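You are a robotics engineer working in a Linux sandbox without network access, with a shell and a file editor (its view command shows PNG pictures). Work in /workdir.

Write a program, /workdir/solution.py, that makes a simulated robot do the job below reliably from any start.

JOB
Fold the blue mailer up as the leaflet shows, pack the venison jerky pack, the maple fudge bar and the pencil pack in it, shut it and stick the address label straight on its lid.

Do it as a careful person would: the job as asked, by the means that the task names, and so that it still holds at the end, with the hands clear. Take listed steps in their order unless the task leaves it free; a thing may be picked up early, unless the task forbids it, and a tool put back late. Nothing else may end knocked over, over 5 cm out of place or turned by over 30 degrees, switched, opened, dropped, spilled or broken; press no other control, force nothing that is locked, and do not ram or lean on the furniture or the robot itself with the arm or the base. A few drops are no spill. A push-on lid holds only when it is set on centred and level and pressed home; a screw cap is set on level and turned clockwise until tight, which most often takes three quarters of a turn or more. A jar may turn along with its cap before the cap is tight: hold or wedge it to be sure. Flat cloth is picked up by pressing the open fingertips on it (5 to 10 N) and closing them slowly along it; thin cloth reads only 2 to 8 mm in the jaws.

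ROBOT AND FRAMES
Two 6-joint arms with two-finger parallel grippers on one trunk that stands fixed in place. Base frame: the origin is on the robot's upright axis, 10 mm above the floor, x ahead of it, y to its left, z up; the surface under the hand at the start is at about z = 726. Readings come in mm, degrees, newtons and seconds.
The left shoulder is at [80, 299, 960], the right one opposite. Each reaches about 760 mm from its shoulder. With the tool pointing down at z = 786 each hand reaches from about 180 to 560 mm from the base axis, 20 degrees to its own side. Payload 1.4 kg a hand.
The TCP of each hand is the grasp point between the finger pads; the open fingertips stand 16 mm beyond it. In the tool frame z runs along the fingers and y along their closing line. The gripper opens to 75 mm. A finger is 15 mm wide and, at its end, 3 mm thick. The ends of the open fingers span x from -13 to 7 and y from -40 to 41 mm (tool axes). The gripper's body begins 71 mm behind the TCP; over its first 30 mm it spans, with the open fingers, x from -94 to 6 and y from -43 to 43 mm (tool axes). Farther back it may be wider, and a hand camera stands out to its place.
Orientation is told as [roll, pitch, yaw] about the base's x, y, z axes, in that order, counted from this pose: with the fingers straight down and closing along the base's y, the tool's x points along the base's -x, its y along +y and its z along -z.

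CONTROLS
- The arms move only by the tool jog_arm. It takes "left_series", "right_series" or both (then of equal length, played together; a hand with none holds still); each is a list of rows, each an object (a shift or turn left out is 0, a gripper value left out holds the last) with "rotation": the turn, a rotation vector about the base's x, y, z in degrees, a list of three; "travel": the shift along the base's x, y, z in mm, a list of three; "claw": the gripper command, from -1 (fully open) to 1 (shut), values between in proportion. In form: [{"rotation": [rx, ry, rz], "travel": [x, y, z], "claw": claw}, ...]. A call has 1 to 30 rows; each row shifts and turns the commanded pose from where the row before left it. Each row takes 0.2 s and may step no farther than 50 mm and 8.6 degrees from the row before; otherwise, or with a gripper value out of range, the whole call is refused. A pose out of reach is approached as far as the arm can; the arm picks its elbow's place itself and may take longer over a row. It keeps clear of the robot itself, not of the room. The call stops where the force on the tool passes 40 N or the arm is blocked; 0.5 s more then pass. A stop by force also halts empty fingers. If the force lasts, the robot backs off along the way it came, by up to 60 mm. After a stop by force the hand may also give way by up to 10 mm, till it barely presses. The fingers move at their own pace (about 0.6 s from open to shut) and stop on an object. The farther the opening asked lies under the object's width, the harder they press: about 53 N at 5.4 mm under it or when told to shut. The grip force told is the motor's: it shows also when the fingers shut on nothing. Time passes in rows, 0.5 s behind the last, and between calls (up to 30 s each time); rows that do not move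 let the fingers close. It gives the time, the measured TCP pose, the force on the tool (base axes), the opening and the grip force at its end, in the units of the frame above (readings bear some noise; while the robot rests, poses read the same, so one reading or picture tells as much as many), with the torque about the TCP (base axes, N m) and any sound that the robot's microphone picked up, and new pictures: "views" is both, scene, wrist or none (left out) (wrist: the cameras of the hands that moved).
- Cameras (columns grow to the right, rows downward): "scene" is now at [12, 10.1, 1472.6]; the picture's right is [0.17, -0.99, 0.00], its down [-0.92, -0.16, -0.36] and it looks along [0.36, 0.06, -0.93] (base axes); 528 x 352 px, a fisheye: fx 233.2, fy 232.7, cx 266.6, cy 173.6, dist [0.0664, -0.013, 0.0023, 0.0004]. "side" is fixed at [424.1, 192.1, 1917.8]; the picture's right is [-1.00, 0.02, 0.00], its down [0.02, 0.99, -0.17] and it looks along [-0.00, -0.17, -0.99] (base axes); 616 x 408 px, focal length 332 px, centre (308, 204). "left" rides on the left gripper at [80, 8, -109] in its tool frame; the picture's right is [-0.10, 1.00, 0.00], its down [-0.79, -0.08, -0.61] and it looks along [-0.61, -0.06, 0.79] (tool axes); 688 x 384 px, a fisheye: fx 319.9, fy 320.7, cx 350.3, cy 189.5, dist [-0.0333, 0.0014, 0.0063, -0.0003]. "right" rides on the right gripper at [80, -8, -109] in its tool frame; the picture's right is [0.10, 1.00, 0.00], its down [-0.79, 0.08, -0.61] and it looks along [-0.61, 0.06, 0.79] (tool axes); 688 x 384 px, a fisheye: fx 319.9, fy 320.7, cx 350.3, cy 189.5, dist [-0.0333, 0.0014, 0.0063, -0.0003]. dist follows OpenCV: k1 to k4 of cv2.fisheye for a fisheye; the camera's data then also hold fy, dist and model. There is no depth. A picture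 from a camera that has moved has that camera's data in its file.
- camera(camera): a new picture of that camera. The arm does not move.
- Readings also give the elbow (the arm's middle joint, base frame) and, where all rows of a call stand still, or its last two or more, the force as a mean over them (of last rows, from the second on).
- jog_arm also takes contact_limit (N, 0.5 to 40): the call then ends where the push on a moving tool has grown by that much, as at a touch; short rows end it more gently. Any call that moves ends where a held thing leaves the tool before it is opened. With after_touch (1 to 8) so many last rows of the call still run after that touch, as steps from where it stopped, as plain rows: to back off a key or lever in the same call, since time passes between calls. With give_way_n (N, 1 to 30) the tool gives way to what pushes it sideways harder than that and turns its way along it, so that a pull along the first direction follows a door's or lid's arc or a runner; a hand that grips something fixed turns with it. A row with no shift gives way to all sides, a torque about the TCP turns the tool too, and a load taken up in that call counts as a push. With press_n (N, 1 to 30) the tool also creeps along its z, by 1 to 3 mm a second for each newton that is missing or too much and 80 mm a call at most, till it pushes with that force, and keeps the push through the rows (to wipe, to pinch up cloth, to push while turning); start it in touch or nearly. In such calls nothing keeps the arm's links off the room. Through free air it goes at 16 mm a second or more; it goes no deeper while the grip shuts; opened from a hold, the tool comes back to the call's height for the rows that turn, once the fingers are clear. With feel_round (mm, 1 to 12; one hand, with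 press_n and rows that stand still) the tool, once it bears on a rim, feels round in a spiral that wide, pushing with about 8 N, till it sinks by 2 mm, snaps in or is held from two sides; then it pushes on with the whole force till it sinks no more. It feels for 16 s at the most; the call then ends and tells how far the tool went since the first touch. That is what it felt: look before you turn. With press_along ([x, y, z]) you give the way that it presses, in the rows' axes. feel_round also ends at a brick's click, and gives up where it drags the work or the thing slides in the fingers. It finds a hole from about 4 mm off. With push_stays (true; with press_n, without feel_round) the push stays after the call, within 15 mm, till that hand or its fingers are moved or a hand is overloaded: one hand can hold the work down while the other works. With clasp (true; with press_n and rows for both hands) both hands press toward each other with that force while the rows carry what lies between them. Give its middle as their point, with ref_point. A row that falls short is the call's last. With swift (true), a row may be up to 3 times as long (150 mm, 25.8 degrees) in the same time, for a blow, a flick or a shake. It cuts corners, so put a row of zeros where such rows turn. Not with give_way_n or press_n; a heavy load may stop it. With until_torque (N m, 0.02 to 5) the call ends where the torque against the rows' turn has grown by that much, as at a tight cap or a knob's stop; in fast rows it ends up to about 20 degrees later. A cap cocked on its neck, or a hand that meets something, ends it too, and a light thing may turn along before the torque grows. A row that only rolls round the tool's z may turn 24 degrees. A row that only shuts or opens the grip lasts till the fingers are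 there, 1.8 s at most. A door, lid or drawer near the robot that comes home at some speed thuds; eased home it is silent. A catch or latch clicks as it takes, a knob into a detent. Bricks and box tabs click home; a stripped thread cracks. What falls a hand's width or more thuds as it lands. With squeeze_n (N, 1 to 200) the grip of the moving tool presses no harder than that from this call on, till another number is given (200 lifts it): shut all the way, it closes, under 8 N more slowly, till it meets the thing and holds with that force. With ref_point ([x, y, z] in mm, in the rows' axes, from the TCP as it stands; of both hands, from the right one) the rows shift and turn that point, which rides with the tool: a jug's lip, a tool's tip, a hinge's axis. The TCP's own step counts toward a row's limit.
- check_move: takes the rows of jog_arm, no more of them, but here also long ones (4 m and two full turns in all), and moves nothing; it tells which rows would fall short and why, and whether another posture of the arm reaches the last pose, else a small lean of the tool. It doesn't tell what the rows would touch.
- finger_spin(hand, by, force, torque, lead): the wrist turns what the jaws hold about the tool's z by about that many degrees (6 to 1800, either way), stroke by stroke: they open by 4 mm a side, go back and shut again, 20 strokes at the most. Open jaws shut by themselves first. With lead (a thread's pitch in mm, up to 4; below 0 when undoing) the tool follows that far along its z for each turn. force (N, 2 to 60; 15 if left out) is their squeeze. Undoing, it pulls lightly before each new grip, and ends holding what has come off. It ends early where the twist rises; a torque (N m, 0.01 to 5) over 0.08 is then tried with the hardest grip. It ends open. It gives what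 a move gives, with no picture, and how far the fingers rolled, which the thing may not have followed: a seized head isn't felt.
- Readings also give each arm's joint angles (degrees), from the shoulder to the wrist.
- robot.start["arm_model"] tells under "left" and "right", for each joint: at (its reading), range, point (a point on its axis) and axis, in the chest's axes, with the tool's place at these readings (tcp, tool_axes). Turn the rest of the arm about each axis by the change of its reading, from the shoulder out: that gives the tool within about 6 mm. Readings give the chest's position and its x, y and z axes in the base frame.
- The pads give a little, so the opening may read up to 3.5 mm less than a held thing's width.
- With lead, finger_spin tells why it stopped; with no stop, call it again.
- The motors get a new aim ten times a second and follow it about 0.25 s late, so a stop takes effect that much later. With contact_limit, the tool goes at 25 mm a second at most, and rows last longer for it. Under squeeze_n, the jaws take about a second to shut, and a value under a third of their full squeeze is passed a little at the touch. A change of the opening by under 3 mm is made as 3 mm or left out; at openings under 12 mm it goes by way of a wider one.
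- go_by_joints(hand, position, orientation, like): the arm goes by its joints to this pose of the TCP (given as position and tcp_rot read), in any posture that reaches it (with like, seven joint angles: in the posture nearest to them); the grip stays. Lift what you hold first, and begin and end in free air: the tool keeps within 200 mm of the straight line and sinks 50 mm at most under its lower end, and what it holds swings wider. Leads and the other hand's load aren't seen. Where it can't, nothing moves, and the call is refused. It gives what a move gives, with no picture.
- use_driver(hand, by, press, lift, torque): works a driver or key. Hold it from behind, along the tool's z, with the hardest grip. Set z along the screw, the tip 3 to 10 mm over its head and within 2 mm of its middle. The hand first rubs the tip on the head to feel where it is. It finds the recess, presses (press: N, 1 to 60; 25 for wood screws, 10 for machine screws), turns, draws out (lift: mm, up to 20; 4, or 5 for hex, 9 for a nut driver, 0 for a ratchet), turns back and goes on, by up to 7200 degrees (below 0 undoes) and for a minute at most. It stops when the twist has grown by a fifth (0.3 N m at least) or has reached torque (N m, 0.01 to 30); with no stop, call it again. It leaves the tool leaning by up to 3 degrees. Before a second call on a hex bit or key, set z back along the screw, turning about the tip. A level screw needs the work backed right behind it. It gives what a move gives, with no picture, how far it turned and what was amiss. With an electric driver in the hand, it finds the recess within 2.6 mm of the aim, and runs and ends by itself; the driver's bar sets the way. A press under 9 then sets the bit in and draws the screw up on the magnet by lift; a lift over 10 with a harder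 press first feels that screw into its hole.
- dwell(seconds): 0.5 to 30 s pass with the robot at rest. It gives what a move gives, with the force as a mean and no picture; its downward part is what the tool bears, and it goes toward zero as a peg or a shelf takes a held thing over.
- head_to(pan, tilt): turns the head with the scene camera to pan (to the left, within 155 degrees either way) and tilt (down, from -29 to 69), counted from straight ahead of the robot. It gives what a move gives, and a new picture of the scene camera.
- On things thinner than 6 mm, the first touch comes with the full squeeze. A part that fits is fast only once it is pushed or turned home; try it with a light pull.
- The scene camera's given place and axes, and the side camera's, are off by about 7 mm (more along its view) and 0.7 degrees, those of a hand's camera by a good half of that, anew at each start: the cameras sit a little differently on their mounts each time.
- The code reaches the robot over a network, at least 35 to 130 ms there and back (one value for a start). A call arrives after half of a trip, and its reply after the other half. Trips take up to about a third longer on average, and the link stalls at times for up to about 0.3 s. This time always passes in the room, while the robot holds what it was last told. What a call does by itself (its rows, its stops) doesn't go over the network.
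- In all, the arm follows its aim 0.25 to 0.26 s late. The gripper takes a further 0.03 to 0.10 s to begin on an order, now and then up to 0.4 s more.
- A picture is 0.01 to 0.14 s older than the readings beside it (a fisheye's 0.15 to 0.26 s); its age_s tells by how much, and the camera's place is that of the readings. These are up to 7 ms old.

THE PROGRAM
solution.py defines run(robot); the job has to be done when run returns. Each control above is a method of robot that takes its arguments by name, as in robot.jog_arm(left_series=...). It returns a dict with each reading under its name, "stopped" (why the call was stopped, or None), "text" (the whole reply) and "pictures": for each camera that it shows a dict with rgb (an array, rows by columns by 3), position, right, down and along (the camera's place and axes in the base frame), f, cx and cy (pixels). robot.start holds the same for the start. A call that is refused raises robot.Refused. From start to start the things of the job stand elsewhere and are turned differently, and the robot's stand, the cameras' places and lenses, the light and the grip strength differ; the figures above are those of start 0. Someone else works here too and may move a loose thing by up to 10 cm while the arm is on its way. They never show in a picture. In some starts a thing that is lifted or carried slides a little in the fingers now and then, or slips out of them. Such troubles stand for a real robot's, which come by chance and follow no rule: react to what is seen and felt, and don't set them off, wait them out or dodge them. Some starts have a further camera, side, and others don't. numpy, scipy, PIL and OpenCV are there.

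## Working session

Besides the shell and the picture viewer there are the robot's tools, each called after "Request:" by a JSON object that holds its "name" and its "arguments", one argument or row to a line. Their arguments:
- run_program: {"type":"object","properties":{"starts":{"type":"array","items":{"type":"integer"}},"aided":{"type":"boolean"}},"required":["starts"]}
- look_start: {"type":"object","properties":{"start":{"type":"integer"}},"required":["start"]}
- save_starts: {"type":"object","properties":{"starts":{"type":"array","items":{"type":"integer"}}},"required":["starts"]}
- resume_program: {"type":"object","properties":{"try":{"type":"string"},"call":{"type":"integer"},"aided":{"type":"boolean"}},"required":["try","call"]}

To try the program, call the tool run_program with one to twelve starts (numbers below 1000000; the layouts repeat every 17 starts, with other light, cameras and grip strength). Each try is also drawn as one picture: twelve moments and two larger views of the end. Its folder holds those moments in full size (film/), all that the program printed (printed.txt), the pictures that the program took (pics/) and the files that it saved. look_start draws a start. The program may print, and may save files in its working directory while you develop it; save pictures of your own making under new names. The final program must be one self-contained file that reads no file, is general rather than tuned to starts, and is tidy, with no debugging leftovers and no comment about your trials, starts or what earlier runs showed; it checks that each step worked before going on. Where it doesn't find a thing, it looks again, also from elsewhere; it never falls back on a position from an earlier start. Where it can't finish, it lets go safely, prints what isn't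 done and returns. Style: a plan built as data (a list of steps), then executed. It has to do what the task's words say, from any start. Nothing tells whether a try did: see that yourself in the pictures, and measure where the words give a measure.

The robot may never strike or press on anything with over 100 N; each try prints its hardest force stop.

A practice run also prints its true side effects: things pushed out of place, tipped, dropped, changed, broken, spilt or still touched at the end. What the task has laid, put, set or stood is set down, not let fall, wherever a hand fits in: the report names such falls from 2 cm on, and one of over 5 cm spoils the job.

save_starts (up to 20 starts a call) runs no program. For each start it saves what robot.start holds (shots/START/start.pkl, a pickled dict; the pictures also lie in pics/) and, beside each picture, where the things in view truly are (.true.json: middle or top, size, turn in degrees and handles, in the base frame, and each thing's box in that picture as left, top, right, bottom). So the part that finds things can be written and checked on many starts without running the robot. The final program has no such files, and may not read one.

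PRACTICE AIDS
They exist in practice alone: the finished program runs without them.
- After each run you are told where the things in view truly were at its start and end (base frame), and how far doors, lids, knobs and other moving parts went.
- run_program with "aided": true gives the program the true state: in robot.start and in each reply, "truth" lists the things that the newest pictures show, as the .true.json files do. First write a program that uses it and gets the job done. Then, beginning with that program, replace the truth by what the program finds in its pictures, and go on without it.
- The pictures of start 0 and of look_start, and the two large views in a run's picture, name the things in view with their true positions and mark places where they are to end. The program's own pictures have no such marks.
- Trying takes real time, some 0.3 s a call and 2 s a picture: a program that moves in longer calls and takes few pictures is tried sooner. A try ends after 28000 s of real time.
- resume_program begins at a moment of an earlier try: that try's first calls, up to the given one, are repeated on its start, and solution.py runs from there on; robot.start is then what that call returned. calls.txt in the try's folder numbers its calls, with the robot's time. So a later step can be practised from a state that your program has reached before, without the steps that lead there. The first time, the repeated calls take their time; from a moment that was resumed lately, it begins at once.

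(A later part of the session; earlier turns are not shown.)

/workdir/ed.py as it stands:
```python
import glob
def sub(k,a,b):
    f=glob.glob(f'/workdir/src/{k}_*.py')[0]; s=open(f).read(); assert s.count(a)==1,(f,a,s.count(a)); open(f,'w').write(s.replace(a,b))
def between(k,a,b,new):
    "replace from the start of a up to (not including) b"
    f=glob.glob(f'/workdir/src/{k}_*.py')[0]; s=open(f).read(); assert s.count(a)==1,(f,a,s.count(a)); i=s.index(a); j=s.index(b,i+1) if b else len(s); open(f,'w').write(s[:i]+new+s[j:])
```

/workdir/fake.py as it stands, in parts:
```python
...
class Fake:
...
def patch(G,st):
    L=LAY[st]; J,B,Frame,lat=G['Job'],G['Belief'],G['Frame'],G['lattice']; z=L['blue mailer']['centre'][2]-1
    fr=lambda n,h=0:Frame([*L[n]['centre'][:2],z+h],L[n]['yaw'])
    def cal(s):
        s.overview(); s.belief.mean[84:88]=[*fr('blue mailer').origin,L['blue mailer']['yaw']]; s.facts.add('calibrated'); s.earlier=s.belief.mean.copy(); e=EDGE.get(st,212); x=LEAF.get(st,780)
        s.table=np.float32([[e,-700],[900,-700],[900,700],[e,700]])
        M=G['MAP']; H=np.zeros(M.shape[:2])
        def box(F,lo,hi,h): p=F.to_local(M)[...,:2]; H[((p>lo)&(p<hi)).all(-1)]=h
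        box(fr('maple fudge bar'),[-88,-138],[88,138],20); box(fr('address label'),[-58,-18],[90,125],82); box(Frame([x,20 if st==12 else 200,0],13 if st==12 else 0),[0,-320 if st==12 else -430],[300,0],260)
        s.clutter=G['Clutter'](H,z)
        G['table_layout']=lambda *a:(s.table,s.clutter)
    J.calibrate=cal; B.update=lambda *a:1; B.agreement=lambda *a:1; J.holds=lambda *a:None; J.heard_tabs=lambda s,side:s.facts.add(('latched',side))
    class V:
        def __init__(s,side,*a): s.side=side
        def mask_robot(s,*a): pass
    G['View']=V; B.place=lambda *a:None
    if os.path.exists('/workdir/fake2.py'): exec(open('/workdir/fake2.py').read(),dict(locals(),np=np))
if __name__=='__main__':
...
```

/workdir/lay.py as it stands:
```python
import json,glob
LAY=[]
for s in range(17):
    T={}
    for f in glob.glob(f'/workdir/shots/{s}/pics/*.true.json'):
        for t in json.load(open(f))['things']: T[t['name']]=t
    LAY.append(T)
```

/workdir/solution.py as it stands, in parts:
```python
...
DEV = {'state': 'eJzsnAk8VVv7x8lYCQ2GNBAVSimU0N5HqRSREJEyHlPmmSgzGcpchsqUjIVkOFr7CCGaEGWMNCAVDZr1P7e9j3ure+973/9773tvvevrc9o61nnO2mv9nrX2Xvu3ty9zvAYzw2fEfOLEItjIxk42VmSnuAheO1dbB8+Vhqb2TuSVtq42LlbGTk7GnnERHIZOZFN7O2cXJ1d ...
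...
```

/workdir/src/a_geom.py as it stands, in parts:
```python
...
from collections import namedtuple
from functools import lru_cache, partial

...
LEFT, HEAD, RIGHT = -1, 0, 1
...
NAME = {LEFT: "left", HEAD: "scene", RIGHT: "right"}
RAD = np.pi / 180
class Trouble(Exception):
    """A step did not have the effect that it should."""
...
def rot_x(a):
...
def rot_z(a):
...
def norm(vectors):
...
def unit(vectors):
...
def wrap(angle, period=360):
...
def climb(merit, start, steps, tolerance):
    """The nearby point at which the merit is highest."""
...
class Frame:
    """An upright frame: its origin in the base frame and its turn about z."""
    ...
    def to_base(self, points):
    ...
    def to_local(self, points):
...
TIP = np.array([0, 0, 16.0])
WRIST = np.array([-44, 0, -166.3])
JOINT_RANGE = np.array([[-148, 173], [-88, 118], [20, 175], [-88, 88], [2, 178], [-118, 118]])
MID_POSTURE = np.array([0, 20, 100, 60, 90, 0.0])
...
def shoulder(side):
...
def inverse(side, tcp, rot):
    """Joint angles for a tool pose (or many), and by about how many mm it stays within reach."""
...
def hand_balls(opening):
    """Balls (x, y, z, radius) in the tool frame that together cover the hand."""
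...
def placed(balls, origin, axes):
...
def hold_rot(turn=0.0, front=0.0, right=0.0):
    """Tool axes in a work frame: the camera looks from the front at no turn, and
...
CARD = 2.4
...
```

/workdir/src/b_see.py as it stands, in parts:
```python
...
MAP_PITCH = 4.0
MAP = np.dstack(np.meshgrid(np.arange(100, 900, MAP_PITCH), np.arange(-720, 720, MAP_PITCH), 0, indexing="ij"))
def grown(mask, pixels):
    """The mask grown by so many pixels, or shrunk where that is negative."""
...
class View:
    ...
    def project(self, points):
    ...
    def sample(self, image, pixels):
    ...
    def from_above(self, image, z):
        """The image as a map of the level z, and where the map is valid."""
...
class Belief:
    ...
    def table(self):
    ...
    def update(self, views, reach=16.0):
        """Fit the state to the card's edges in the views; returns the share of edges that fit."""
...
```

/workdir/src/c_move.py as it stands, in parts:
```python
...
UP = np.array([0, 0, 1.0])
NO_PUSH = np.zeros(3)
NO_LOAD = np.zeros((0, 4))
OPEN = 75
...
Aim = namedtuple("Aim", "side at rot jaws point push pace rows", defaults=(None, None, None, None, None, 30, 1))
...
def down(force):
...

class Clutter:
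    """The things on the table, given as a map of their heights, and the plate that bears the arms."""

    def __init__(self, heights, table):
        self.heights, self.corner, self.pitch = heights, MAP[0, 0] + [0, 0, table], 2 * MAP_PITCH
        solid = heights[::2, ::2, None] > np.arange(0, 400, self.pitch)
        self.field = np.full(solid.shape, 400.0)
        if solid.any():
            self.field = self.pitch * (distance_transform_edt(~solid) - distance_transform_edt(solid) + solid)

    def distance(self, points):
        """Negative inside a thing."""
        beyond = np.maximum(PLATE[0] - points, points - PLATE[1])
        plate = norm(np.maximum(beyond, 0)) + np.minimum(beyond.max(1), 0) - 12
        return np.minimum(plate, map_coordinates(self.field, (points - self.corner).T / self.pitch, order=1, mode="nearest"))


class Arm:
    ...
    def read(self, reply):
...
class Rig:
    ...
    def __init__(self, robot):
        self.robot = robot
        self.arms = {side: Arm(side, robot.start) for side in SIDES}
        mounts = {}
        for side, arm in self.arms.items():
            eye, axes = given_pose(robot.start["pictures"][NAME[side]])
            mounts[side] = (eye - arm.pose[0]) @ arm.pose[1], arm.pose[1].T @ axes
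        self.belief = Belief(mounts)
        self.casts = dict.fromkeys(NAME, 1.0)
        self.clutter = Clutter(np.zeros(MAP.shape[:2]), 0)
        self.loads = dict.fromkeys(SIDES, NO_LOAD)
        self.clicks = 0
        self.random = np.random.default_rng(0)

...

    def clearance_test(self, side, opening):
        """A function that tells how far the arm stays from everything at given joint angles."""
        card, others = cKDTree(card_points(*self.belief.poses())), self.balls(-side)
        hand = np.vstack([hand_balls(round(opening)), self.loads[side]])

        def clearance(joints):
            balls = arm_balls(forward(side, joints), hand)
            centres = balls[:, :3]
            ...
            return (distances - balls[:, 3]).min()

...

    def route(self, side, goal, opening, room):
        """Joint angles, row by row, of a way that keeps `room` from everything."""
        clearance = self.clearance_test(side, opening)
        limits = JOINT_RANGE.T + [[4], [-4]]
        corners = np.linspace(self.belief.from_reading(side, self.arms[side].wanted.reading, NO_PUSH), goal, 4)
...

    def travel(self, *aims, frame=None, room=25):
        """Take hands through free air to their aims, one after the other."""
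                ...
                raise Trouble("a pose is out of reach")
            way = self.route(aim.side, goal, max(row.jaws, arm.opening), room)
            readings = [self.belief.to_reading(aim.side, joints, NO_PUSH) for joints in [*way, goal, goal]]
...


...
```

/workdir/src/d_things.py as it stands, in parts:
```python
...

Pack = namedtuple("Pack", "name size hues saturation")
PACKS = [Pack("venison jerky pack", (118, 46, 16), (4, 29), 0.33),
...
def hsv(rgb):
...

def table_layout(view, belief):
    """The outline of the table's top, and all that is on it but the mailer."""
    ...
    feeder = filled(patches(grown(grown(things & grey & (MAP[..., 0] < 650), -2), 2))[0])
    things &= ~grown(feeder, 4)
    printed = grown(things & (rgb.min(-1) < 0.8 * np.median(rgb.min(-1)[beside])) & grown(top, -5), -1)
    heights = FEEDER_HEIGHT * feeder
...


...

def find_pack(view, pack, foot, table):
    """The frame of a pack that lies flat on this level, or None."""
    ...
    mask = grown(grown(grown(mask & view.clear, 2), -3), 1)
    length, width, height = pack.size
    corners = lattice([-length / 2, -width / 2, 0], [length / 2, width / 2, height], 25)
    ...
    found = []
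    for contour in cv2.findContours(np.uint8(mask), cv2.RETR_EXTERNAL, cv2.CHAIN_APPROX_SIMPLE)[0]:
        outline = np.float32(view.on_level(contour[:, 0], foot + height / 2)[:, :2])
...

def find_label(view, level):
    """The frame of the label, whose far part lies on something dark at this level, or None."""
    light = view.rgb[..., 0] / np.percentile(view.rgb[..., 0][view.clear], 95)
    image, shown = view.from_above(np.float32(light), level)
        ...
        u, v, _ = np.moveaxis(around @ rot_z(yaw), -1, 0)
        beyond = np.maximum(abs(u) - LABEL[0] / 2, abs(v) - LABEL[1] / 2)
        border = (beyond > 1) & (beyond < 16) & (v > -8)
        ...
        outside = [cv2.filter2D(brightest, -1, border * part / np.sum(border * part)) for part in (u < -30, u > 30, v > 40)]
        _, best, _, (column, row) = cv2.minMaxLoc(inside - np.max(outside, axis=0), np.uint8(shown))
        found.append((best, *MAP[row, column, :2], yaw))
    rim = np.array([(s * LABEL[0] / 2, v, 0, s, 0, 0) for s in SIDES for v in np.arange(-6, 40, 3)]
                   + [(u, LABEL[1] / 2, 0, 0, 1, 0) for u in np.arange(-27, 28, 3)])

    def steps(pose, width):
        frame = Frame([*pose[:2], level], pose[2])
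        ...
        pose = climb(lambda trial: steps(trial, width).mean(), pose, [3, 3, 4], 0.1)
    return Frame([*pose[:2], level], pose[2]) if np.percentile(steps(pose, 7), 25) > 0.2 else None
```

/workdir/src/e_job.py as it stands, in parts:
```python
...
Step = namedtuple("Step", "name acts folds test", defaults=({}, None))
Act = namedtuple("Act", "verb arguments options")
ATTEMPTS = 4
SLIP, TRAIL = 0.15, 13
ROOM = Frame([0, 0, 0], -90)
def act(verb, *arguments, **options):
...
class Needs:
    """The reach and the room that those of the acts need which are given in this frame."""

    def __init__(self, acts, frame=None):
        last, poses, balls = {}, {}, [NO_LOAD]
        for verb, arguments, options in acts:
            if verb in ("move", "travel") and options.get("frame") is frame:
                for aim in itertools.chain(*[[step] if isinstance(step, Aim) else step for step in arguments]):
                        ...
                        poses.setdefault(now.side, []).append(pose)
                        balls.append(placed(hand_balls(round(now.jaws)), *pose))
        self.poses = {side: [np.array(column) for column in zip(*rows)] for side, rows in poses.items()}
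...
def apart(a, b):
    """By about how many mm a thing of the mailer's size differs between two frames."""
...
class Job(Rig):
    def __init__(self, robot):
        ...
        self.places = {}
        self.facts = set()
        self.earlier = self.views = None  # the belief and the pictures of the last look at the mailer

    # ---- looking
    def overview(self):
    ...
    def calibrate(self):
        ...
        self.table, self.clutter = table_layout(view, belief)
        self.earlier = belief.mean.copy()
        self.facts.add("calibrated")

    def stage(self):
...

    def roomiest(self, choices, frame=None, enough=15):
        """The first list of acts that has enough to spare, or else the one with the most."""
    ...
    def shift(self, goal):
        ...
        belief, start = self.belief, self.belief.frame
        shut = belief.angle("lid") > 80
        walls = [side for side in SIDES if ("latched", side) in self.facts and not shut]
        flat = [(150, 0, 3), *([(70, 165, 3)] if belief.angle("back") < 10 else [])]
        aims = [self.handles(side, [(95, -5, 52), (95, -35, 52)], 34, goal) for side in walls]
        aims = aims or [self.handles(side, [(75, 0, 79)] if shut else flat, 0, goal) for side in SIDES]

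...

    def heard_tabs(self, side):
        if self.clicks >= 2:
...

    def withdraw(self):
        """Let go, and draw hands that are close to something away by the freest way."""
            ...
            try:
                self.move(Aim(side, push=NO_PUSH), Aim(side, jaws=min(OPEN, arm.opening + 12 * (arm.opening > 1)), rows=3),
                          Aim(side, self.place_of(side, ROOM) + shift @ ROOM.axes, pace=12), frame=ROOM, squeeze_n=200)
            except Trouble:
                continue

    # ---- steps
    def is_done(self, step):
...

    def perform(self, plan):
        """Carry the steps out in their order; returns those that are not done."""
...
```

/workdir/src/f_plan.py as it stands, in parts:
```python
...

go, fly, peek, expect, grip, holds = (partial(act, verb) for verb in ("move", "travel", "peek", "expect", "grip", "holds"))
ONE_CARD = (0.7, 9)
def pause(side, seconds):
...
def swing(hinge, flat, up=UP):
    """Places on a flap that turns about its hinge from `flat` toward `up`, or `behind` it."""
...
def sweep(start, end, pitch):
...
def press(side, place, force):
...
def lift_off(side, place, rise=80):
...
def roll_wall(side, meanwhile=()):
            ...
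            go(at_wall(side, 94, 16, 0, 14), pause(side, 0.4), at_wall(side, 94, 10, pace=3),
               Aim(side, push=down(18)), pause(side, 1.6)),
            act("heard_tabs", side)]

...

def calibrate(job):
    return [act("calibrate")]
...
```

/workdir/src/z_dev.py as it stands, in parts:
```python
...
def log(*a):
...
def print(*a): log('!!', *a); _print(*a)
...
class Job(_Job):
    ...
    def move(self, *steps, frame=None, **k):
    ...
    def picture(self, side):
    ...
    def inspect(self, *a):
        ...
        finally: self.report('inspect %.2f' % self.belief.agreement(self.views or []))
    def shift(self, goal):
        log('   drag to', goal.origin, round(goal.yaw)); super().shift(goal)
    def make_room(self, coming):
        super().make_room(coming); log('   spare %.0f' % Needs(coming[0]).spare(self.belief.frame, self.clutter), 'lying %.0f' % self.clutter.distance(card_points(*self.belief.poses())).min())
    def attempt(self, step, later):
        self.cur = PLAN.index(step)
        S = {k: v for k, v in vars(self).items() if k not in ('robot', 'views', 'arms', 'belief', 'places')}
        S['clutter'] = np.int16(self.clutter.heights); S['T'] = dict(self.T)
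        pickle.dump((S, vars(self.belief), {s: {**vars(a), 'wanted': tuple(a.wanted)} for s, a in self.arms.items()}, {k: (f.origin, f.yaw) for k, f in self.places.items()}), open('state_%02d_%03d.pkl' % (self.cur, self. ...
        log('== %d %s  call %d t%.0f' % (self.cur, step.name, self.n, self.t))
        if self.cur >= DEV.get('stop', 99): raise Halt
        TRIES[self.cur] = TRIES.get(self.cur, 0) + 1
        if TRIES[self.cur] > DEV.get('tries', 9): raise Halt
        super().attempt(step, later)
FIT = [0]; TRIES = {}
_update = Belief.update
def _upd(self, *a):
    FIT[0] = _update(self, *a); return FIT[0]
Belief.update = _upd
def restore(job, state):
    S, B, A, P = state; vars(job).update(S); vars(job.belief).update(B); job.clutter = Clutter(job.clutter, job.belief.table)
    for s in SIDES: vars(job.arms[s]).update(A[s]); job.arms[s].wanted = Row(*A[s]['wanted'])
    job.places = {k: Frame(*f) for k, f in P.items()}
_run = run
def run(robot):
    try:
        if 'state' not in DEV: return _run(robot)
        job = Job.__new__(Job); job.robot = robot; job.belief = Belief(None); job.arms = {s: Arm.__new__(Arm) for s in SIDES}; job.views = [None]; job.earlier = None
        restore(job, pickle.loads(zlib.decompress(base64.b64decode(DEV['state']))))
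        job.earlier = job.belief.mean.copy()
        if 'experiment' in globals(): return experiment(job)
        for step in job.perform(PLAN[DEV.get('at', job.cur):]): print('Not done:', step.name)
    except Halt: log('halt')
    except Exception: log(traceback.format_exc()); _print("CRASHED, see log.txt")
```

```bash
cd /workdir; cp -r src /tmp/src_065; cat > /tmp/p1.py <<'EOF'
from ed import *
# --- motion: loads as an option of travel
sub('c','''        self.loads = dict.fromkeys(SIDES, NO_LOAD)
''','')
sub('c','def clearance_test(self, side, opening):','def clearance_test(self, side, opening, load=NO_LOAD):')
sub('c','self.loads[side]])','load])')
sub('c','''    def route(self, side, goal, opening, room):
        """Joint angles, row by row, of a way that keeps `room` from everything."""
        clearance = self.clearance_test(side, opening)
''','''    def route(self, side, goal, clearance, room):
        """Joint angles, row by row, of a way that keeps `room` from everything."""
''')
sub('c','def travel(self, *aims, frame=None, room=25):','def travel(self, *aims, frame=None, room=25, load=NO_LOAD):')
sub('c','way = self.route(aim.side, goal, max(row.jaws, arm.opening), room)','way = self.route(aim.side, goal, self.clearance_test(aim.side, max(row.jaws, arm.opening), load), room)')
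sub('c','''class Clutter:''','''def backed(aim, distance, **more):
    """The aim, drawn back along the fingers."""
    return aim._replace(at=aim.at - distance * aim.rot[:, 2], **more)


class Clutter:''')
# --- things
between('d','Pack = namedtuple','def hsv','''Thing = namedtuple("Thing", "name size hues saturation", defaults=(None, None))
PACKS = [Thing("venison jerky pack", (118, 46, 16), (4, 29), 0.33),
         Thing("maple fudge bar", (100, 42, 16), (36, 66), 0.45),
         Thing("pencil pack", (95, 46, 16), (90, 170), 0.2)]
LABEL = Thing("address label", (62, 85))
TRAY_FLOOR, TRAY_HEIGHT = 4, 20
LABEL_LEVEL, FEEDER_HEIGHT = 74, 82
FEEDER = [-58, -48], [75, 110]  # corners of the feeder in the frame of its label


''')
sub('d','''def table_layout(view, belief):''','''def region(frame, low, high):
    """The part of the map that a rectangle in this frame covers."""
    local = frame.to_local(MAP)[..., :2]
    return ((local > low) & (local < high)).all(-1)


def table_layout(view, belief):''')
sub('d','''    things &= ~grown(feeder, 4)
''','''    label = find_label(view, belief.table + LABEL_LEVEL, grown(feeder, 15))
    if label:
        feeder |= region(label, *FEEDER)
    things &= ~grown(feeder, 4)
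''')
between('d','def find_pack','    length, width, height = pack.size','''def pack_colour(view, pack):
    hue, saturation, value = hsv(view.rgb)
    mask = (hue > pack.hues[0]) & (hue < pack.hues[1]) & (saturation > pack.saturation) & (value > 0.12)
    return np.uint8(grown(grown(grown(mask & view.clear, 2), -3), 1))


def find_pack(view, pack, foot, table):
    """The frame of a pack that lies flat on this level, or None."""
''')
sub('d','cv2.findContours(np.uint8(mask), cv2.RETR_EXTERNAL','cv2.findContours(pack_colour(view, pack), cv2.RETR_EXTERNAL')
sub('d','''def find_label(view, level):
    """The frame of the label, whose far part lies on something dark at this level, or None."""
''','''def find_label(view, level, where):
    """The frame of the label, whose far part lies on something dark at this level, or None."""
    width, length = LABEL.size
''')
sub('d','abs(u) - LABEL[0] / 2, abs(v) - LABEL[1] / 2)','abs(u) - width / 2, abs(v) - length / 2)')
sub('d','np.max(outside, axis=0), np.uint8(shown))','np.max(outside, axis=0), np.uint8(shown & where))')
sub('d','(s * LABEL[0] / 2, v','(s * width / 2, v')
sub('d','(u, LABEL[1] / 2, 0','(u, length / 2, 0')
between('d','    def steps(pose, width):','    return Frame([*pose[:2], level]','''    def steps(pose, blur):
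        frame = Frame([*pose[:2], level], pose[2])
        offsets = np.linspace(-blur, blur, 8)
        pixels = view.project(frame.to_base(rim[:, None, :3] + offsets[:, None] * rim[:, None, 3:]))
        return view.sample(light, pixels) @ -np.sign(offsets) / 4

    pose = np.array(max(found)[1:])
    for blur in (8, 3):
        pose = climb(lambda trial: steps(trial, blur).mean(), pose, [3, 3, 4], 0.1)
''')
# --- job
sub('e','ATTEMPTS = 4','ATTEMPTS = 6')
sub('e','''    """The reach and the room that those of the acts need which are given in this frame."""

    def __init__(self, acts, frame=None):''','''    """The reach and the room that those of the acts need which work on the mailer."""

    def __init__(self, acts):''')
sub('e','options.get("frame") is frame:','"frame" not in options:')
sub('e','placed(hand_balls(round(now.jaws)), *pose)','placed(np.vstack([hand_balls(round(now.jaws)), WRIST_LINK]), *pose)')
sub('a','''JOINT_RANGE =''','''WRIST_LINK = (-44, 0, -240, 35)  # roughly, as a ball in the tool frame
JOINT_RANGE =''')
sub('e','''        self.facts = set()
''','''        self.facts = set()
        self.taken = None  # the thing that was gripped last, and the aim at which it was
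''')
sub('e','''        self.earlier = belief.mean.copy()
        self.facts.add("calibrated")
''','''        self.places = {thing: frame for thing in [*PACKS, LABEL] if (frame := self.spot(thing, view))}
        self.earlier = belief.mean.copy()
        self.facts.add("calibrated")

    def spot(self, thing, view):
        if thing is LABEL:
            return find_label(view, self.belief.table + LABEL_LEVEL, grown(self.clutter.heights == FEEDER_HEIGHT, 25))
        return find_pack(view, thing, self.belief.table + TRAY_FLOOR, self.table)

    def look_for(self, thing):
        """Find a thing anew: with the head's camera, or else with the hands' from all over the table."""
        def views():
            yield self.overview()
            for side in SIDES[::-1] if thing is LABEL else SIDES:
                for u, v, turn in ((430, 330, 0), (380, 500, 0), (230, 500, 40), (230, 330, 0), (170, 290, 90)):
                    self.travel(Aim(side, [side * u, v, 940], hold_rot(side * turn, v / 12 - 25), OPEN, TIP), frame=ROOM)
                    yield self.picture(side)

        self.places.pop(thing, None)
        for view in views():
            if frame := self.spot(thing, view):
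                self.places[thing] = frame
                return
        raise Trouble(f"the {thing.name} is nowhere to be seen")

    def sight(self, side, thing):
        """Check and sharpen a thing's place with the camera of the hand that is about to take it."""
        frame, seen = self.places[thing], self.spot(thing, self.picture(side))
        if seen:
            seen = self.places[thing] = Frame(seen.origin, frame.yaw + wrap(seen.yaw - frame.yaw, 180))
        else:
            self.look_for(thing)
        if not seen or apart(frame, seen) > 45:
            raise Trouble(f"the {thing.name} is not where it was")
        vars(frame).update(vars(seen))  # the acts that follow refer to this very frame
''')
between('e','    def roomiest','    def make_room','''    def easiest(self, aims, frame):
        """The first of the aims with enough reach and room, or else the best, and the mm that it has to spare."""
        tests = {side: self.clearance_test(side, aims[0].jaws) for side in SIDES}

        def spare(aim, distance):
            rot = frame.axes @ aim.rot
            joints, margin = inverse(aim.side, frame.to_base(backed(aim, distance).at) - rot @ aim.point, rot)
            return min(12, margin, tests[aim.side](joints) + 35)

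        spares = [min(spare(aim, 0), spare(aim, 120)) for aim in aims]
        return aims[np.argmax(spares)], max(spares)

''')
sub('e','''        shut = belief.angle("lid") > 80
        walls = [side for side in SIDES if ("latched", side) in self.facts and not shut]''','''        shut = belief.angle("lid") > 30
        walls = [side for side in SIDES if belief.angle(("outer", side)) > 80 and not shut]''')
sub('e','[(75, 0, 79)]','[(72, 25, 77)]')
between('e','    def heard_tabs','    def withdraw','''    def take(self, thing, aim, squeeze, widths):
        self.grip([aim.side], squeeze, widths, f"the {thing.name}")
        self.taken = thing, aim

    def carries(self):
        return self.taken is not None and self.arms[self.taken[1].side].opening > 0.15

    def release(self, aim):
        self.move(aim, squeeze_n=200)
        self.taken = None

    def put_back(self):
        thing, aim = self.taken
        frame = self.places[thing]
        self.travel(backed(aim, 120, jaws=None), frame=frame)
        self.move(backed(aim, 2, jaws=None, pace=10), backed(aim, 2, rows=4), backed(aim, 120), frame=frame)

''')
between('e','    def attempt(self','    def perform','''    def attempt(self, step, later):
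        if "calibrated" in self.facts and not self.carries():
            self.make_room([coming.acts(self) for coming in [step, *later]])
        self.views = None
        for verb, arguments, options in step.acts(self):
            getattr(self, verb)(*arguments, **options)

    def achieve(self, step, later):
        """Attempt a step till a look at the mailer shows that it is done."""
        attempts, known = 0, len(self.facts)
        for _ in range(3 * ATTEMPTS):
            try:
                if "calibrated" in self.facts and not self.views:
                    self.inspect(step.folds)
                if self.is_done(step):
                    return True
                if attempts >= ATTEMPTS + 2 * (len(self.facts) - known):
                    break
                attempts += 1
                self.attempt(step, later)
            except Trouble as trouble:
                print(f"{step.name}: {trouble}")
                self.views = None
                self.withdraw()
        if self.carries():
            with suppress(Trouble):
                self.put_back()
        return False

''')
sub('a','from functools','from contextlib import suppress\nfrom functools')
sub('e','''            try:
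                self.move(Aim(side, push=NO_PUSH), Aim''','''            with suppress(Trouble):
                self.move(Aim(side, push=NO_PUSH), Aim''')
sub('e','''            except Trouble:
                continue
''','')
# --- plan
sub('f','''go, fly, peek, expect, grip, holds = (partial(act, verb) for verb in ("move", "travel", "peek", "expect", "grip", "holds"))''',
'''go, fly, peek, sight, expect, grip, holds, take, release, look_for = (partial(act, verb) for verb in (
    "move", "travel", "peek", "sight", "expect", "grip", "holds", "take", "release", "look_for"))''')
sub('f','''               Aim(side, push=down(18)), pause(side, 1.6)),
            act("heard_tabs", side)]''','''               Aim(side, push=down(18)), pause(side, 1.6))]''')
between('f','def calibrate(job):',None,'''def press_tabs(side, job):
    ridge = [side * 93, -5, 78]
    return [fly(Aim(side, ridge + 45 * UP, hold_rot(side * 90, 15), 0, TIP)), peek(side), press(side, ridge, 15),
            go(pause(side, 0.6), Aim(side, push=down(30)), pause(side, 1)), lift_off(side, ridge, 45)]


def approach(thing, aim, frame):
    """Come near a thing, and find it anew on the way."""
    return [fly(backed(aim, 120), frame=frame), sight(aim.side, thing),
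            go(backed(aim, 60), pause(aim.side, 0.4), frame=frame), sight(aim.side, thing)]


def pull_near(pack, side, frame):
    """Hook the fingertips behind a pack and draw it toward the shoulder."""
    away = np.sign(frame.axes[:, 1] @ (frame.origin - shoulder(side)))

    def hook(v, z, lean=35, jaws=50, **more):
        return Aim(side, [0, away * v, z], rot_z(90 - 90 * away) @ hold_rot(0, lean), jaws, TIP, **more)

    return [fly(hook(-60, 100, 20, OPEN), frame=frame), sight(side, pack),
            go(hook(42, 50), hook(42, 10, pace=8), hook(-45, 10, pace=6), hook(-35, 80), frame=frame), look_for(pack)]


def lay_in(pack, aim, job):
    """Put the pack on the stack, with the wrist leaning away from the open lid."""
    side, (_, width, height) = aim.side, pack.size
    level = CARD + height * len(job.facts.intersection(PACKS))
    laid = Aim(side, np.array([0, 7, level + aim.at[2] + 5]),
               hold_rot(side * 90, 12, side * np.arcsin(abs(aim.rot[0, 2])) / RAD), point=TIP)
    return [fly(backed(laid, 125 - level), load=[(x, 0, 12, 24) for x in (-40, 0, 40)]),
            holds(side, (width - 8, width + 8), f"the {pack.name}"), peek(-side, HEAD),
            go(backed(laid, 15, pace=15), laid._replace(pace=4)), release(Aim(side, jaws=width + 9, rows=4)),
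            go(backed(laid, 20, pace=8), backed(laid, 110 - level))]


def pack_in(pack, job):
    if job.carries():
        return lay_in(*job.taken, job)
    if pack not in job.places:
        return [look_for(pack)]
    frame, width = job.places[pack], pack.size[1]
    aim, spare = job.easiest(
        [Aim(side, (3 + abs(front) / 2) * UP, rot_z(flip) @ hold_rot(side * 90, front, side * along), width + 22, TIP)
         for front in (0, 5, -5, 10, -10) for along in (10, 20) for side in SIDES for flip in (0, 180)], frame)
    side = LEFT if frame.origin[1] > 0 else RIGHT
    offset = frame.origin - shoulder(side)
    if spare < 6 and norm(offset[:2]) > 520:
        in_the_way = [other for other in PACKS if other in job.places and other not in job.facts
                      and norm(job.places[other].origin - frame.origin + 80 * unit(offset * [1, 1, 0])) < 65]
        return pack_in(in_the_way[0], job) if in_the_way else pull_near(pack, side, frame)
    return [*approach(pack, aim, frame), go(backed(aim, 25), aim._replace(pace=7), frame=frame),
            take(pack, aim, 6, (width - 8, width + 8)), go(backed(aim, 25, pace=7), backed(aim, 110), frame=frame),
            *lay_in(pack, aim, job)]


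def is_packed(pack, job):
    """Note the packs that show inside the box; the next one laid in will hide them."""
    inside = region(job.belief.frame, [-86, -55], [86, 55])
    for some, view in itertools.product(PACKS, job.views):
        colour, shown = view.from_above(pack_colour(view, some), job.belief.table + 30)
        if (colour * shown * inside).sum() * MAP_PITCH ** 2 > 0.3 * some.size[0] * some.size[1]:
            job.facts.add(some)
    return pack in job.facts


LID_HINGE = np.array([0, 59, 74.5])


def on_lid(u, lid, radius, above=0.0):
    return swing(LID_HINGE + [u, 0, 0], UP, [0, -1, 0])(lid, radius, above)


def on_tuck(lid, tuck, radius, above=0.0):
    return swing(on_lid(0, lid, 114.5), UP, [0, -1, 0])(lid + tuck, radius, above)


def at_tuck(place, lean=15, **more):
    """The corner of the shut right fingertip, at a place beside the thumb notch."""
    return Aim(RIGHT, np.add(place, [30, 0, 0]), hold_rot(90, lean, 30), 0, [6, 0, 16], **more)


def at_wing(side, fold, lid, out=48, high=66, **more):
    place = swing([side * 87, 0, high], [side, 0, 0], [0, -1, 0])(fold, out)
    return Aim(side, LID_HINGE + rot_x(lid) @ place, rot_x(lid) @ rot_z(side * (90 - fold)) @ hold_rot(0, 29), point=TIP, **more)


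def leave_wing(side):
    return go(at_wing(side, 92, 45, jaws=12, rows=3), at_wing(side, 92, 45, 50, 100), Aim(side, [side * 125, -40, 115]),
              Aim(side, [side * 190, -30, 165], hold_rot(side * 20, 30)))


def lower_lid(job):
    """Fold both wings and lead them into the box.  The right hand then takes over
    at the tuck flap and holds the lid down till its crease has set."""
    lid, folds = min(job.belief.angle("lid"), 45), {side: job.belief.angle(("wing", side)) for side in SIDES}

    def wings(share, lid, **more):
        return [at_wing(side, now + share * (92 - now), lid, **more) for side, now in folds.items()]

    return [fly(*wings(0, lid, out=80, high=120, jaws=34)), peek(LEFT, RIGHT),
            go(wings(0, lid, pace=12)), grip(SIDES, 200, ONE_CARD, "the lid's wing"),
            go(*[wings(0, angle) for angle in sweep(lid, 0, 5)], *[wings(share, 0) for share in sweep(0, 1, 0.045)],
               wings(1, 0, rows=8)),
            expect({("wing", side): 90 for side in SIDES}),
            go(*[wings(1, angle) for angle in sweep(0, 45, 3)]), expect({"lid": 60}),
            leave_wing(RIGHT),
            go(at_tuck([110, -45, 205]), at_tuck(on_tuck(45, 0, 38, 16)), at_tuck(on_tuck(45, 0, 38, 2), pace=8)),
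            leave_wing(LEFT),
            go(*[at_tuck(on_tuck(angle, 0, 38, 2)) for angle in sweep(50, 90, 5)], pause(RIGHT, 5)),
            go(*[at_tuck(on_tuck(angle, 0, 38, 2)) for angle in sweep(85, 40, 5)])]


PIN = np.array([-95, 15, 76])


def pin_box(aim):
    """Pin the box down by its left wall, with the right hand at the aim."""
    return [fly(Aim(LEFT, PIN + [-25, 0, 50], hold_rot(0, 0, -20), 0, TIP), aim), peek(LEFT, RIGHT), press(LEFT, PIN, 25)]


def crease_tuck(job):
    """Press the lid flat and bend the tuck flap over the front wall's edge."""
    lid, tuck, bent = job.belief.angle("lid"), job.belief.angle("tuck"), swing([0, -60, 74], [0, -1, 0], -UP)
    return [*pin_box(at_tuck(on_tuck(lid, tuck, 42, 30))),
            go(*[at_tuck(on_tuck(angle, tuck, 42, 2), pace=12) for angle in sweep(lid, 88, 6)],
               *[at_tuck(bent(angle, 42, 5), 15 + angle / 4, pace=8) for angle in sweep(max(tuck, 10), 50, 10)],
               pause(RIGHT, 4)),
            expect({"lid": 70, "tuck": 32}),
            go(at_tuck(bent(25, 50, 5), 20), at_tuck([0, -150, 70], 20, pace=12)),
            go(Aim(LEFT, push=NO_PUSH), Aim(LEFT, PIN + [-25, 0, 50]))]


def close_lid(start):
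    return [go(*[Aim(LEFT, on_lid(-68, angle, 70, 3), pace=5) for angle in sweep(start, 90, 5)],
               Aim(LEFT, push=down(15)), pause(LEFT, 3)),
            expect({"lid": 91, "tuck": 89}), lift_off(LEFT, on_lid(-80, 90, 70), 60)]


def tuck_in(job):
    """Push the flap's edge back over the front wall and wedge it there with the
    fingertip, down which it slides into the box as the left hand shuts the lid."""
    edge = on_tuck(job.belief.angle("lid"), job.belief.angle("tuck"), 66) - LID_HINGE
    reach, bearing = norm(edge), np.arctan2(-edge[1], edge[2]) / RAD

    def pushing(radius, **more):
        angle = np.interp(radius, [128, max(reach - 10, 130)], [83, bearing])
        return at_tuck(on_lid(0, angle, radius) - [0, 1, 11], np.clip(angle - 65, -5, 22), **more)

    return [*pin_box(pushing(reach + 30)),
            go(pushing(reach + 8), *[pushing(radius, pace=5, push=[0, 3, 0]) for radius in sweep(reach - 3, 106, 8)],
               pause(RIGHT, 3)),
            expect({"lid": 55, "tuck": 112}),
            go(at_tuck([0, -46, 62], 20, pace=5), at_tuck([0, -49, 60], 20, push=NO_PUSH)),
            go(Aim(LEFT, push=NO_PUSH), Aim(LEFT, [-115, 20, 110]), Aim(LEFT, [-115, 20, 160], hold_rot(0, 0, -28)),
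               Aim(LEFT, on_lid(-68, 34, 70, 3)), *[Aim(LEFT, on_lid(-68, angle, 70, 3), pace=5) for angle in sweep(40, 64, 5)]),
            go([at_tuck([0, -54, 82], 20, pace=5), Aim(LEFT, on_lid(-68, 70, 70, 3))],
               at_tuck([0, -78, 100], 20), at_tuck([40, -90, 140], 20)),
            *close_lid(75)]


def press_lid(job):
    lid = job.belief.angle("lid")
    return [fly(Aim(LEFT, on_lid(-68, lid, 70, 45), hold_rot(0, 0, -28), 0, TIP)), peek(LEFT), *close_lid(lid - 5)]


def peel_label(aim, frame):
    """Pinch the end that overhangs the feeder; the hand rises as the jaws bend it up."""
    def upper_tip(v, z, jaws, **more):
        return aim._replace(at=[0, v, z] + rot_x(30) @ [0, -jaws / 2, 0], jaws=jaws, **more)

    return [*approach(LABEL, aim, frame),
            go(aim._replace(pace=15), upper_tip(-21, 5, 40, pace=6), upper_tip(-21, 5, 20, rows=3),
               upper_tip(-21, 8, 12, rows=2), upper_tip(-21, 13, 0, rows=2), frame=frame, squeeze_n=200),
            take(LABEL, aim, 200, (0.15, 3)),
            go(upper_tip(-21, 16, 0), upper_tip(-15, 36, 0, pace=3), upper_tip(-5, 61, 0, pace=4),
               upper_tip(-5, 110, 0, pace=6), frame=frame)]


def lay_label(aim):
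    """Lower the label till its far end lies on the lid, pin that end, let go, and press the rest down."""
    side, spots = aim.side, [np.array([LABEL_U, v, 76]) for v in (30, 0, -30)]

    def holding(v, z, lean=30, **more):
        return Aim(side, [LABEL_U, v, z], rot_x(lean) @ aim.rot, point=aim.point, **more)

    return [fly(holding(-37, 185, 15), load=[(-25, 0, 50, 45)]),
            fly(Aim(-side, [-side * 90, 10, 140], hold_rot(-side * 90, 0, -side * 30), 0, [6, 0, 16])),
            holds(side, (0.15, 3), "the label"), peek(-side),
            go(holding(-28, 125), holding(-30, 106, pace=4), holding(-33, 94, pace=3)),
            go(Aim(-side, spots[0] + 25 * UP)), press(-side, spots[0], 8),
            release(holding(-33, 97, jaws=12, rows=4)),
            go(holding(-70, 105, pace=4), holding(-85, 125), holding(-85, 150, 15)._replace(at=[side * 140, -70, 150])),
            *[some for last, spot in zip(spots, spots[1:]) for some in (
                lift_off(-side, last, 20), press(-side, spot, 8), go(pause(-side, 0.6)))],
            lift_off(-side, spots[-1], 60)]


def stick_label(job):
    if job.carries():
        return lay_label(job.taken[1])
    if LABEL not in job.places:
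        return [look_for(LABEL)]
    frame = job.places[LABEL]
    aim, _ = job.easiest([Aim(side, np.array([0, -62, -3]), hold_rot(-side * 90, 30, side * tilt), 40, [-8, 0, 16])
                          for side in SIDES for tilt in (35, 28, 42, 20)], frame)
    return peel_label(aim, frame) + lay_label(aim)


def is_labelled(job):
    frame = job.belief.frame
    labels = [find_label(view, job.belief.table + LABEL_LEVEL, region(frame, [-55, -20], [55, 20])) for view in job.views]
    return any(label and abs(wrap(label.yaw - frame.yaw)) < 10 for label in labels)


LABEL_U = 20
UPRIGHT, SHUT = (82, 98), {"lid": (87, 100), "tuck": (70, 125)}
PLAN = [
    Step("find the blank and learn the arms' errors", lambda job: [act("calibrate")], test=lambda job: "calibrated" in job.facts),
    Step("lift the front wall's edge", start_front, {"front": (10, 120)}),
    Step("fold the front wall up", fold_front, {"front": (82, 105), **{("front ear", side): (-60, 120) for side in SIDES}}),
    *[Step(f"fold the {NAME[side]} front ear in", partial(fold_front_ear, side), {("front ear", side): (70, 110)})
      for side in (RIGHT, LEFT)],
    *[step for side in (RIGHT, LEFT) for step in (
        Step(f"lift the {NAME[side]} back ear's edge", partial(start_back_ear, side), {("back ear", side): (10, 120)}),
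        Step(f"fold the {NAME[side]} back ear in", partial(fold_back_ear, side), {("back ear", side): (70, 110)}))],
    Step("fold the back wall and the left wall", fold_left_wall, {"back": UPRIGHT, ("outer", LEFT): UPRIGHT}),
    Step("click the left wall's two tabs home", partial(press_tabs, LEFT), test=lambda job: job.clicks >= 2),
    Step("fold the right wall", fold_right_wall, {("outer", RIGHT): UPRIGHT}),
    Step("click the right wall's two tabs home", partial(press_tabs, RIGHT), test=lambda job: job.clicks >= 4),
    *[Step(f"pack the {pack.name}", partial(pack_in, pack), test=partial(is_packed, pack)) for pack in PACKS],
    Step("lead the lid's wings into the box", lower_lid, {"lid": (40, 100), **{("wing", side): (75, 110) for side in SIDES}}),
    Step("crease the tuck flap", crease_tuck, {"lid": (30, 100), "tuck": (22, 140)}),
    Step("tuck the flap in", tuck_in, {"lid": (72, 100), "tuck": (75, 125)}),
    Step("press the lid shut", press_lid, SHUT),
    Step("stick the address label on the lid", stick_label, test=is_labelled),
    Step("leave the lid shut", press_lid, SHUT),
]


def run(robot):
    for step in Job(robot).perform(PLAN):
        print("Not done:", step.name)
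''')
# dev wrapper
sub('z',"'belief', 'places')}","'belief', 'places', 'facts', 'taken')}; S['facts'] = [getattr(f, 'name', f) for f in self.facts]")
sub('z',"{k: (f.origin, f.yaw) for k","{k.name: (f.origin, f.yaw) for k")
sub('z',"    job.places = {k: Frame(*f) for k, f in P.items()}","    N = {t.name: t for t in [*PACKS, LABEL]}; job.places = {N[k]: Frame(*f) for k, f in P.items()}; job.facts = {N.get(f, f) for f in job.facts}; job.taken = None; job.clicks = DEV.get('clicks', job.clicks)")
sub('z',"job.views = [None]; job.earlier","job.views = type('V', (list,), {'__bool__': lambda s: True})(); job.earlier")
sub('z',"    def shift(self, goal):","""    def spot(self, thing, view):
        f = super().spot(thing, view); t = self.T.get(thing.name)
        log('  ', self.n, 'spot', thing.name[:5], NAME[view.side][0], f and (np.r_[f.origin[:2] - t['centre'][:2], wrap(f.yaw - t['yaw'], 180)] if t else np.r_[f.origin, f.yaw])); return f
    def shift(self, goal):""")
EOF
PYTHONPATH=. python3 /tmp/p1.py && python3 - <<'EOF'
s=open('/workdir/fake.py').read()
s=s.replace("; J.heard_tabs=lambda s,side:s.facts.add(('latched',side))","")
s=s.replace("box(fr('address label'),[-58,-18],[90,125],82)","box(fr('address label'),[-58,-18],[90,125],82); box(fr('address label'),[-58,-48],[75,110],82)")
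s=s.replace("        G['table_layout']=","        s.places={t:s.spot(t,V(0)) for t in G['PACKS']+[G['LABEL']]}; s.clicks=2\n        G['table_layout']=")
s=s.replace("    if os.path.exists(","""    W={t.name:fr(t.name,74 if 'label' in t.name else 4) for t in G['PACKS']+[G['LABEL']]}
    J.spot=lambda s,t,v:Frame(W[t.name].origin,W[t.name].yaw)
    def look(s,t):
        s.overview(); f=W[t.name]; a=np.sign(f.axes[0,1]); W[t.name]=Frame(f.to_base([0,-a*72,0]),f.yaw); s.places[t]=s.spot(t,0); G['log']('   drag to 0 0 0 PULL')
    J.look_for=look; rel=J.release
    def release(s,a): s.facts.add(s.taken[0]); rel(s,a)
    J.release=release; P=G['PLAN']
    for i,p in enumerate(P):
        for t in G['PACKS']+[G['LABEL']]:
            if t.name in p.name: P[i]=p._replace(test=lambda j,t=t:t in j.facts)
        if 'right wall\\'s two' in p.name: P[i]=p._replace(test=lambda j,i=i:j.cur==i)
    if os.path.exists(""")
open('/workdir/fake.py','w').write(s)
EOF
python3 mk.py && time python3 fake.py 4; tail -5 /tmp/dry/4/log.txt
```

```text
pack the venison jerky pack: a move would leave the arm's reach
pack the venison jerky pack: a move would leave the arm's reach
pack the venison jerky pack: a move would leave the arm's reach
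pack the venison jerky pack: a move would leave the arm's reach
pack the venison jerky pack: a move would leave the arm's reach
pack the venison jerky pack: a move would leave the arm's reach
pack the venison jerky pack: a move would leave the arm's reach
Not done: pack the venison jerky pack
Not done: pack the maple fudge bar
Not done: pack the pencil pack
Not done: lead the lid's wings into the box
Not done: crease the tuck flap
Not done: tuck the flap in
Not done: press the lid shut
Not done: stick the address label on the lid
Not done: leave the lid shut
4 calls 190 pics 99 sim 526 cpu 8  1:(368,10,-91)
!! Not done: crease the tuck flap
!! Not done: tuck the flap in
!! Not done: press the lid shut
!! Not done: stick the address label on the lid
!! Not done: leave the lid shut
real	0m8.053s
user	0m8.118s
sys	0m0.131s
```

```bash
cd /workdir; awk '/^== 13/{n++} n>=1 && n<=3' /tmp/dry/4/log.txt | sed -E 's/ +/ /g' | cut -c1-100 | head -40; cat > /tmp/r.py <<'EOF'
from t0 import *
from lay import LAY
for st,n in ((4,'venison jerky pack'),(9,'pencil pack'),(15,'pencil pack')):
    t=LAY[st][n]; F=Frame([*t['centre'][:2],t['centre'][2]-8],t['yaw']); away=np.sign(F.axes[:,1]@(F.origin-shoulder(-1)))
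    for v,z,lean in ((-60,100,20),(42,50,35),(42,36,35),(42,10,35),(42,36,40),(42,10,40),(-35,80,35)):
        R=F.axes@rot_z(90-90*away)@hold_rot(0,lean); print(st,v,z,lean,inverse(-1,F.to_base([0,away*v,z])-R@TIP,R))
EOF
PYTHONPATH=. python3 /tmp/r.py
```

```text
== 13 pack the venison jerky pack call 212 t418
 spare 100 lying 129
 215 t422 l [19.4 5.5 59.3] err [-1.1 0.6 -2.4] F [ 0.1 -1. 0. ] g 64.0
 217 t424 l [-0.6 0.8 3.1] err [-0.6 0.8 -2.4] F [ 0.1 -1. 0. ] g 64.0
 218 t425 l [-408.5 203.9 7.1] err [ 0.9 -0.5 -2.4] F [-0.4 0.9 0. ] g 0.0
 219 t426 l [-408.5 203.9 7.1] err [ 0.9 -0.5 -2.4] F [-0.4 0.9 0. ] g 0.0
 220 t428 l [ 37.6 8.8 111. ] err [-0. -0.2 2.5] F [ 0.1 -1. 0. ] g 64.0
 224 peek [368.5 9.6 742. -90.6] err [-49.5 -23.4 0. -5.6] fw 92/-0 bw 86/-0 lfe 90/-0 lbe 90/nan lo
 225 t442 l [ 1.6 8.1 12.8] err [ 1.6 1.1 -0.1] F [-0.4 0.9 0. ] g 64.0
 226 t443 l [ 1.6 8.1 12.8] err [ 1.6 1.1 -0.1] F [-0.4 0.9 0. ] g 51.0
 227 t445 l [-37.5 -15. 112.2] err [-0.7 -1. 0.4] F [-0.4 0.9 0. ] g 51.0
 233 t450 l [-269.4 -31.1 190.2] err [ 0.6 -1.1 0.2] F [-0.4 0.9 0. ] g 0.0
 233 t450 r [269.5 -31.9 190.1] err [-0.5 -1.9 0.1] F [-0.5 -1.7 -0.3] g 0.0
 233 inspect 1.00 [368.5 9.6 742. -90.6] err [-49.5 -23.4 0. -5.6] fw 92/-0 bw 86/-0 lfe 90/-0 lbe 9
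== 13 pack the venison jerky pack call 233 t450
 spare 100 lying 129
 235 t454 l [ 1.2 58. 99.6] err [ 1.2 -2. -0.4] F [ 0. -1. 0.] g 75.0
!! pack the venison jerky pack: a move would leave the arm's reach
 241 t461 l [-269.4 -31.1 190.2] err [ 0.6 -1.1 0.2] F [-0.4 0.9 0. ] g 0.0
 241 t461 r [269.5 -31.9 190.1] err [-0.5 -1.9 0.1] F [-0.5 -1.7 -0.3] g 0.0
 241 inspect 1.00 [368.5 9.6 742. -90.6] err [-49.5 -23.4 0. -5.6] fw 92/-0 bw 86/-0 lfe 90/-0 lbe 9
== 13 pack the venison jerky pack call 241 t461
 spare 100 lying 129
 243 t465 l [ 1.2 58. 99.6] err [ 1.2 -2. -0.4] F [ 0. -1. 0.] g 75.0
!! pack the venison jerky pack: a move would leave the arm's reach
 249 t472 l [-269.4 -31.1 190.2] err [ 0.6 -1.1 0.2] F [-0.4 0.9 0. ] g 0.0
 249 t472 r [269.5 -31.9 190.1] err [-0.5 -1.9 0.1] F [-0.5 -1.7 -0.3] g 0.0
 249 inspect 1.00 [368.5 9.6 742. -90.6] err [-49.5 -23.4 0. -5.6] fw 92/-0 bw 86/-0 lfe 90/-0 lbe 9Traceback (most recent call last):
  File "/tmp/r.py", line 1, in <module>
    from t0 import *
  File "/workdir/t0.py", line 2, in <module>
    exec(''.join(open(f).read() for f in sorted(glob.glob('/workdir/src/[a-y]_*.py'))))
    ~~~~^^^^^^^^^^^^^^^^^^^^^^^^^^^^^^^^^^^^^^^^^^^^^^^^^^^^^^^^^^^^^^^^^^^^^^^^^^^^^^^
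  File "<string>", line 12, in <module>
ModuleNotFoundError: No module named 'cv2'
```

```bash
cd /workdir; PYTHONPATH=.:$PYTHONPATH python3 /tmp/r.py
```

```text
4 -60 100 20 (array([-12.46,  62.12,  37.64,  60.55,  93.59,   9.92]), np.float64(10.162608697702979))
4 42 50 35 (array([-13.44,  82.31,  13.76,  49.31,  95.47,   7.85]), np.float64(-12.478429776417524))
4 42 36 35 (array([-13.44,  83.82,  13.76,  47.79,  95.47,   7.85]), np.float64(-12.478429776417524))
4 42 10 35 (array([-13.44,  86.66,  13.76,  44.96,  95.47,   7.85]), np.float64(-12.478429776417524))
4 42 36 40 (array([-13.19,  72.44,  39.  ,  28.98,  96.29,   7.55]), np.float64(11.464326143292169))
4 42 10 40 (array([-13.19,  74.58,  40.68,  25.16,  96.29,   7.55]), np.float64(13.168433224930766))
4 -35 80 35 (array([-12.  ,  50.27,  69.17,  26.05,  96.28,   9.05]), np.float64(58.15878962264446))
9 -60 100 20 (array([-2.42, 58.25, 44.15, 57.76, 87.47, -6.98]), np.float64(17.035415167276653))
9 42 50 35 (array([-1.72, 81.77, 13.76, 49.66, 86.15, -5.52]), np.float64(-12.478429776417524))
9 42 36 35 (array([-1.72, 83.3 , 13.76, 48.12, 86.15, -5.52]), np.float64(-12.478429776417524))
9 42 10 35 (array([-1.72, 81.9 , 22.51, 40.78, 86.15, -5.52]), np.float64(0.5016118817344477))
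9 42 36 40 (array([-1.9 , 68.57, 45.86, 25.78, 85.57, -5.3 ]), np.float64(19.105914610040486))
9 42 10 40 (array([-1.9 , 70.83, 47.37, 22.  , 85.57, -5.3 ]), np.float64(21.037646671687014))
9 -35 80 35 (array([-2.76, 47.86, 72.67, 24.72, 85.56, -6.37]), np.float64(65.6882002589146))
15 -60 100 20 (array([-3.18, 74.15, 13.76, 73.3 , 96.98, 19.66]), np.float64(-12.478429776417524))
15 42 50 35 (array([ -5.05,  82.37,  13.76,  50.35, 100.73,  15.71]), np.float64(-21.726119267900344))
15 42 36 35 (array([ -5.05,  83.86,  13.76,  48.87, 100.73,  15.71]), np.float64(-20.047935901405594))
15 42 10 35 (array([ -5.05,  86.64,  13.76,  46.09, 100.73,  15.71]), np.float64(-17.893528538119313))
15 42 36 40 (array([ -4.57,  81.18,  21.12,  39.35, 102.35,  15.12]), np.float64(0.06224419404350101))
15 42 10 40 (array([ -4.57,  81.85,  25.66,  34.14, 102.35,  15.12]), np.float64(1.7790971410751126))
15 -35 80 35 (array([ -2.3 ,  54.12,  61.8 ,  31.03, 102.24,  18.06]), np.float64(43.67134943853881))
```

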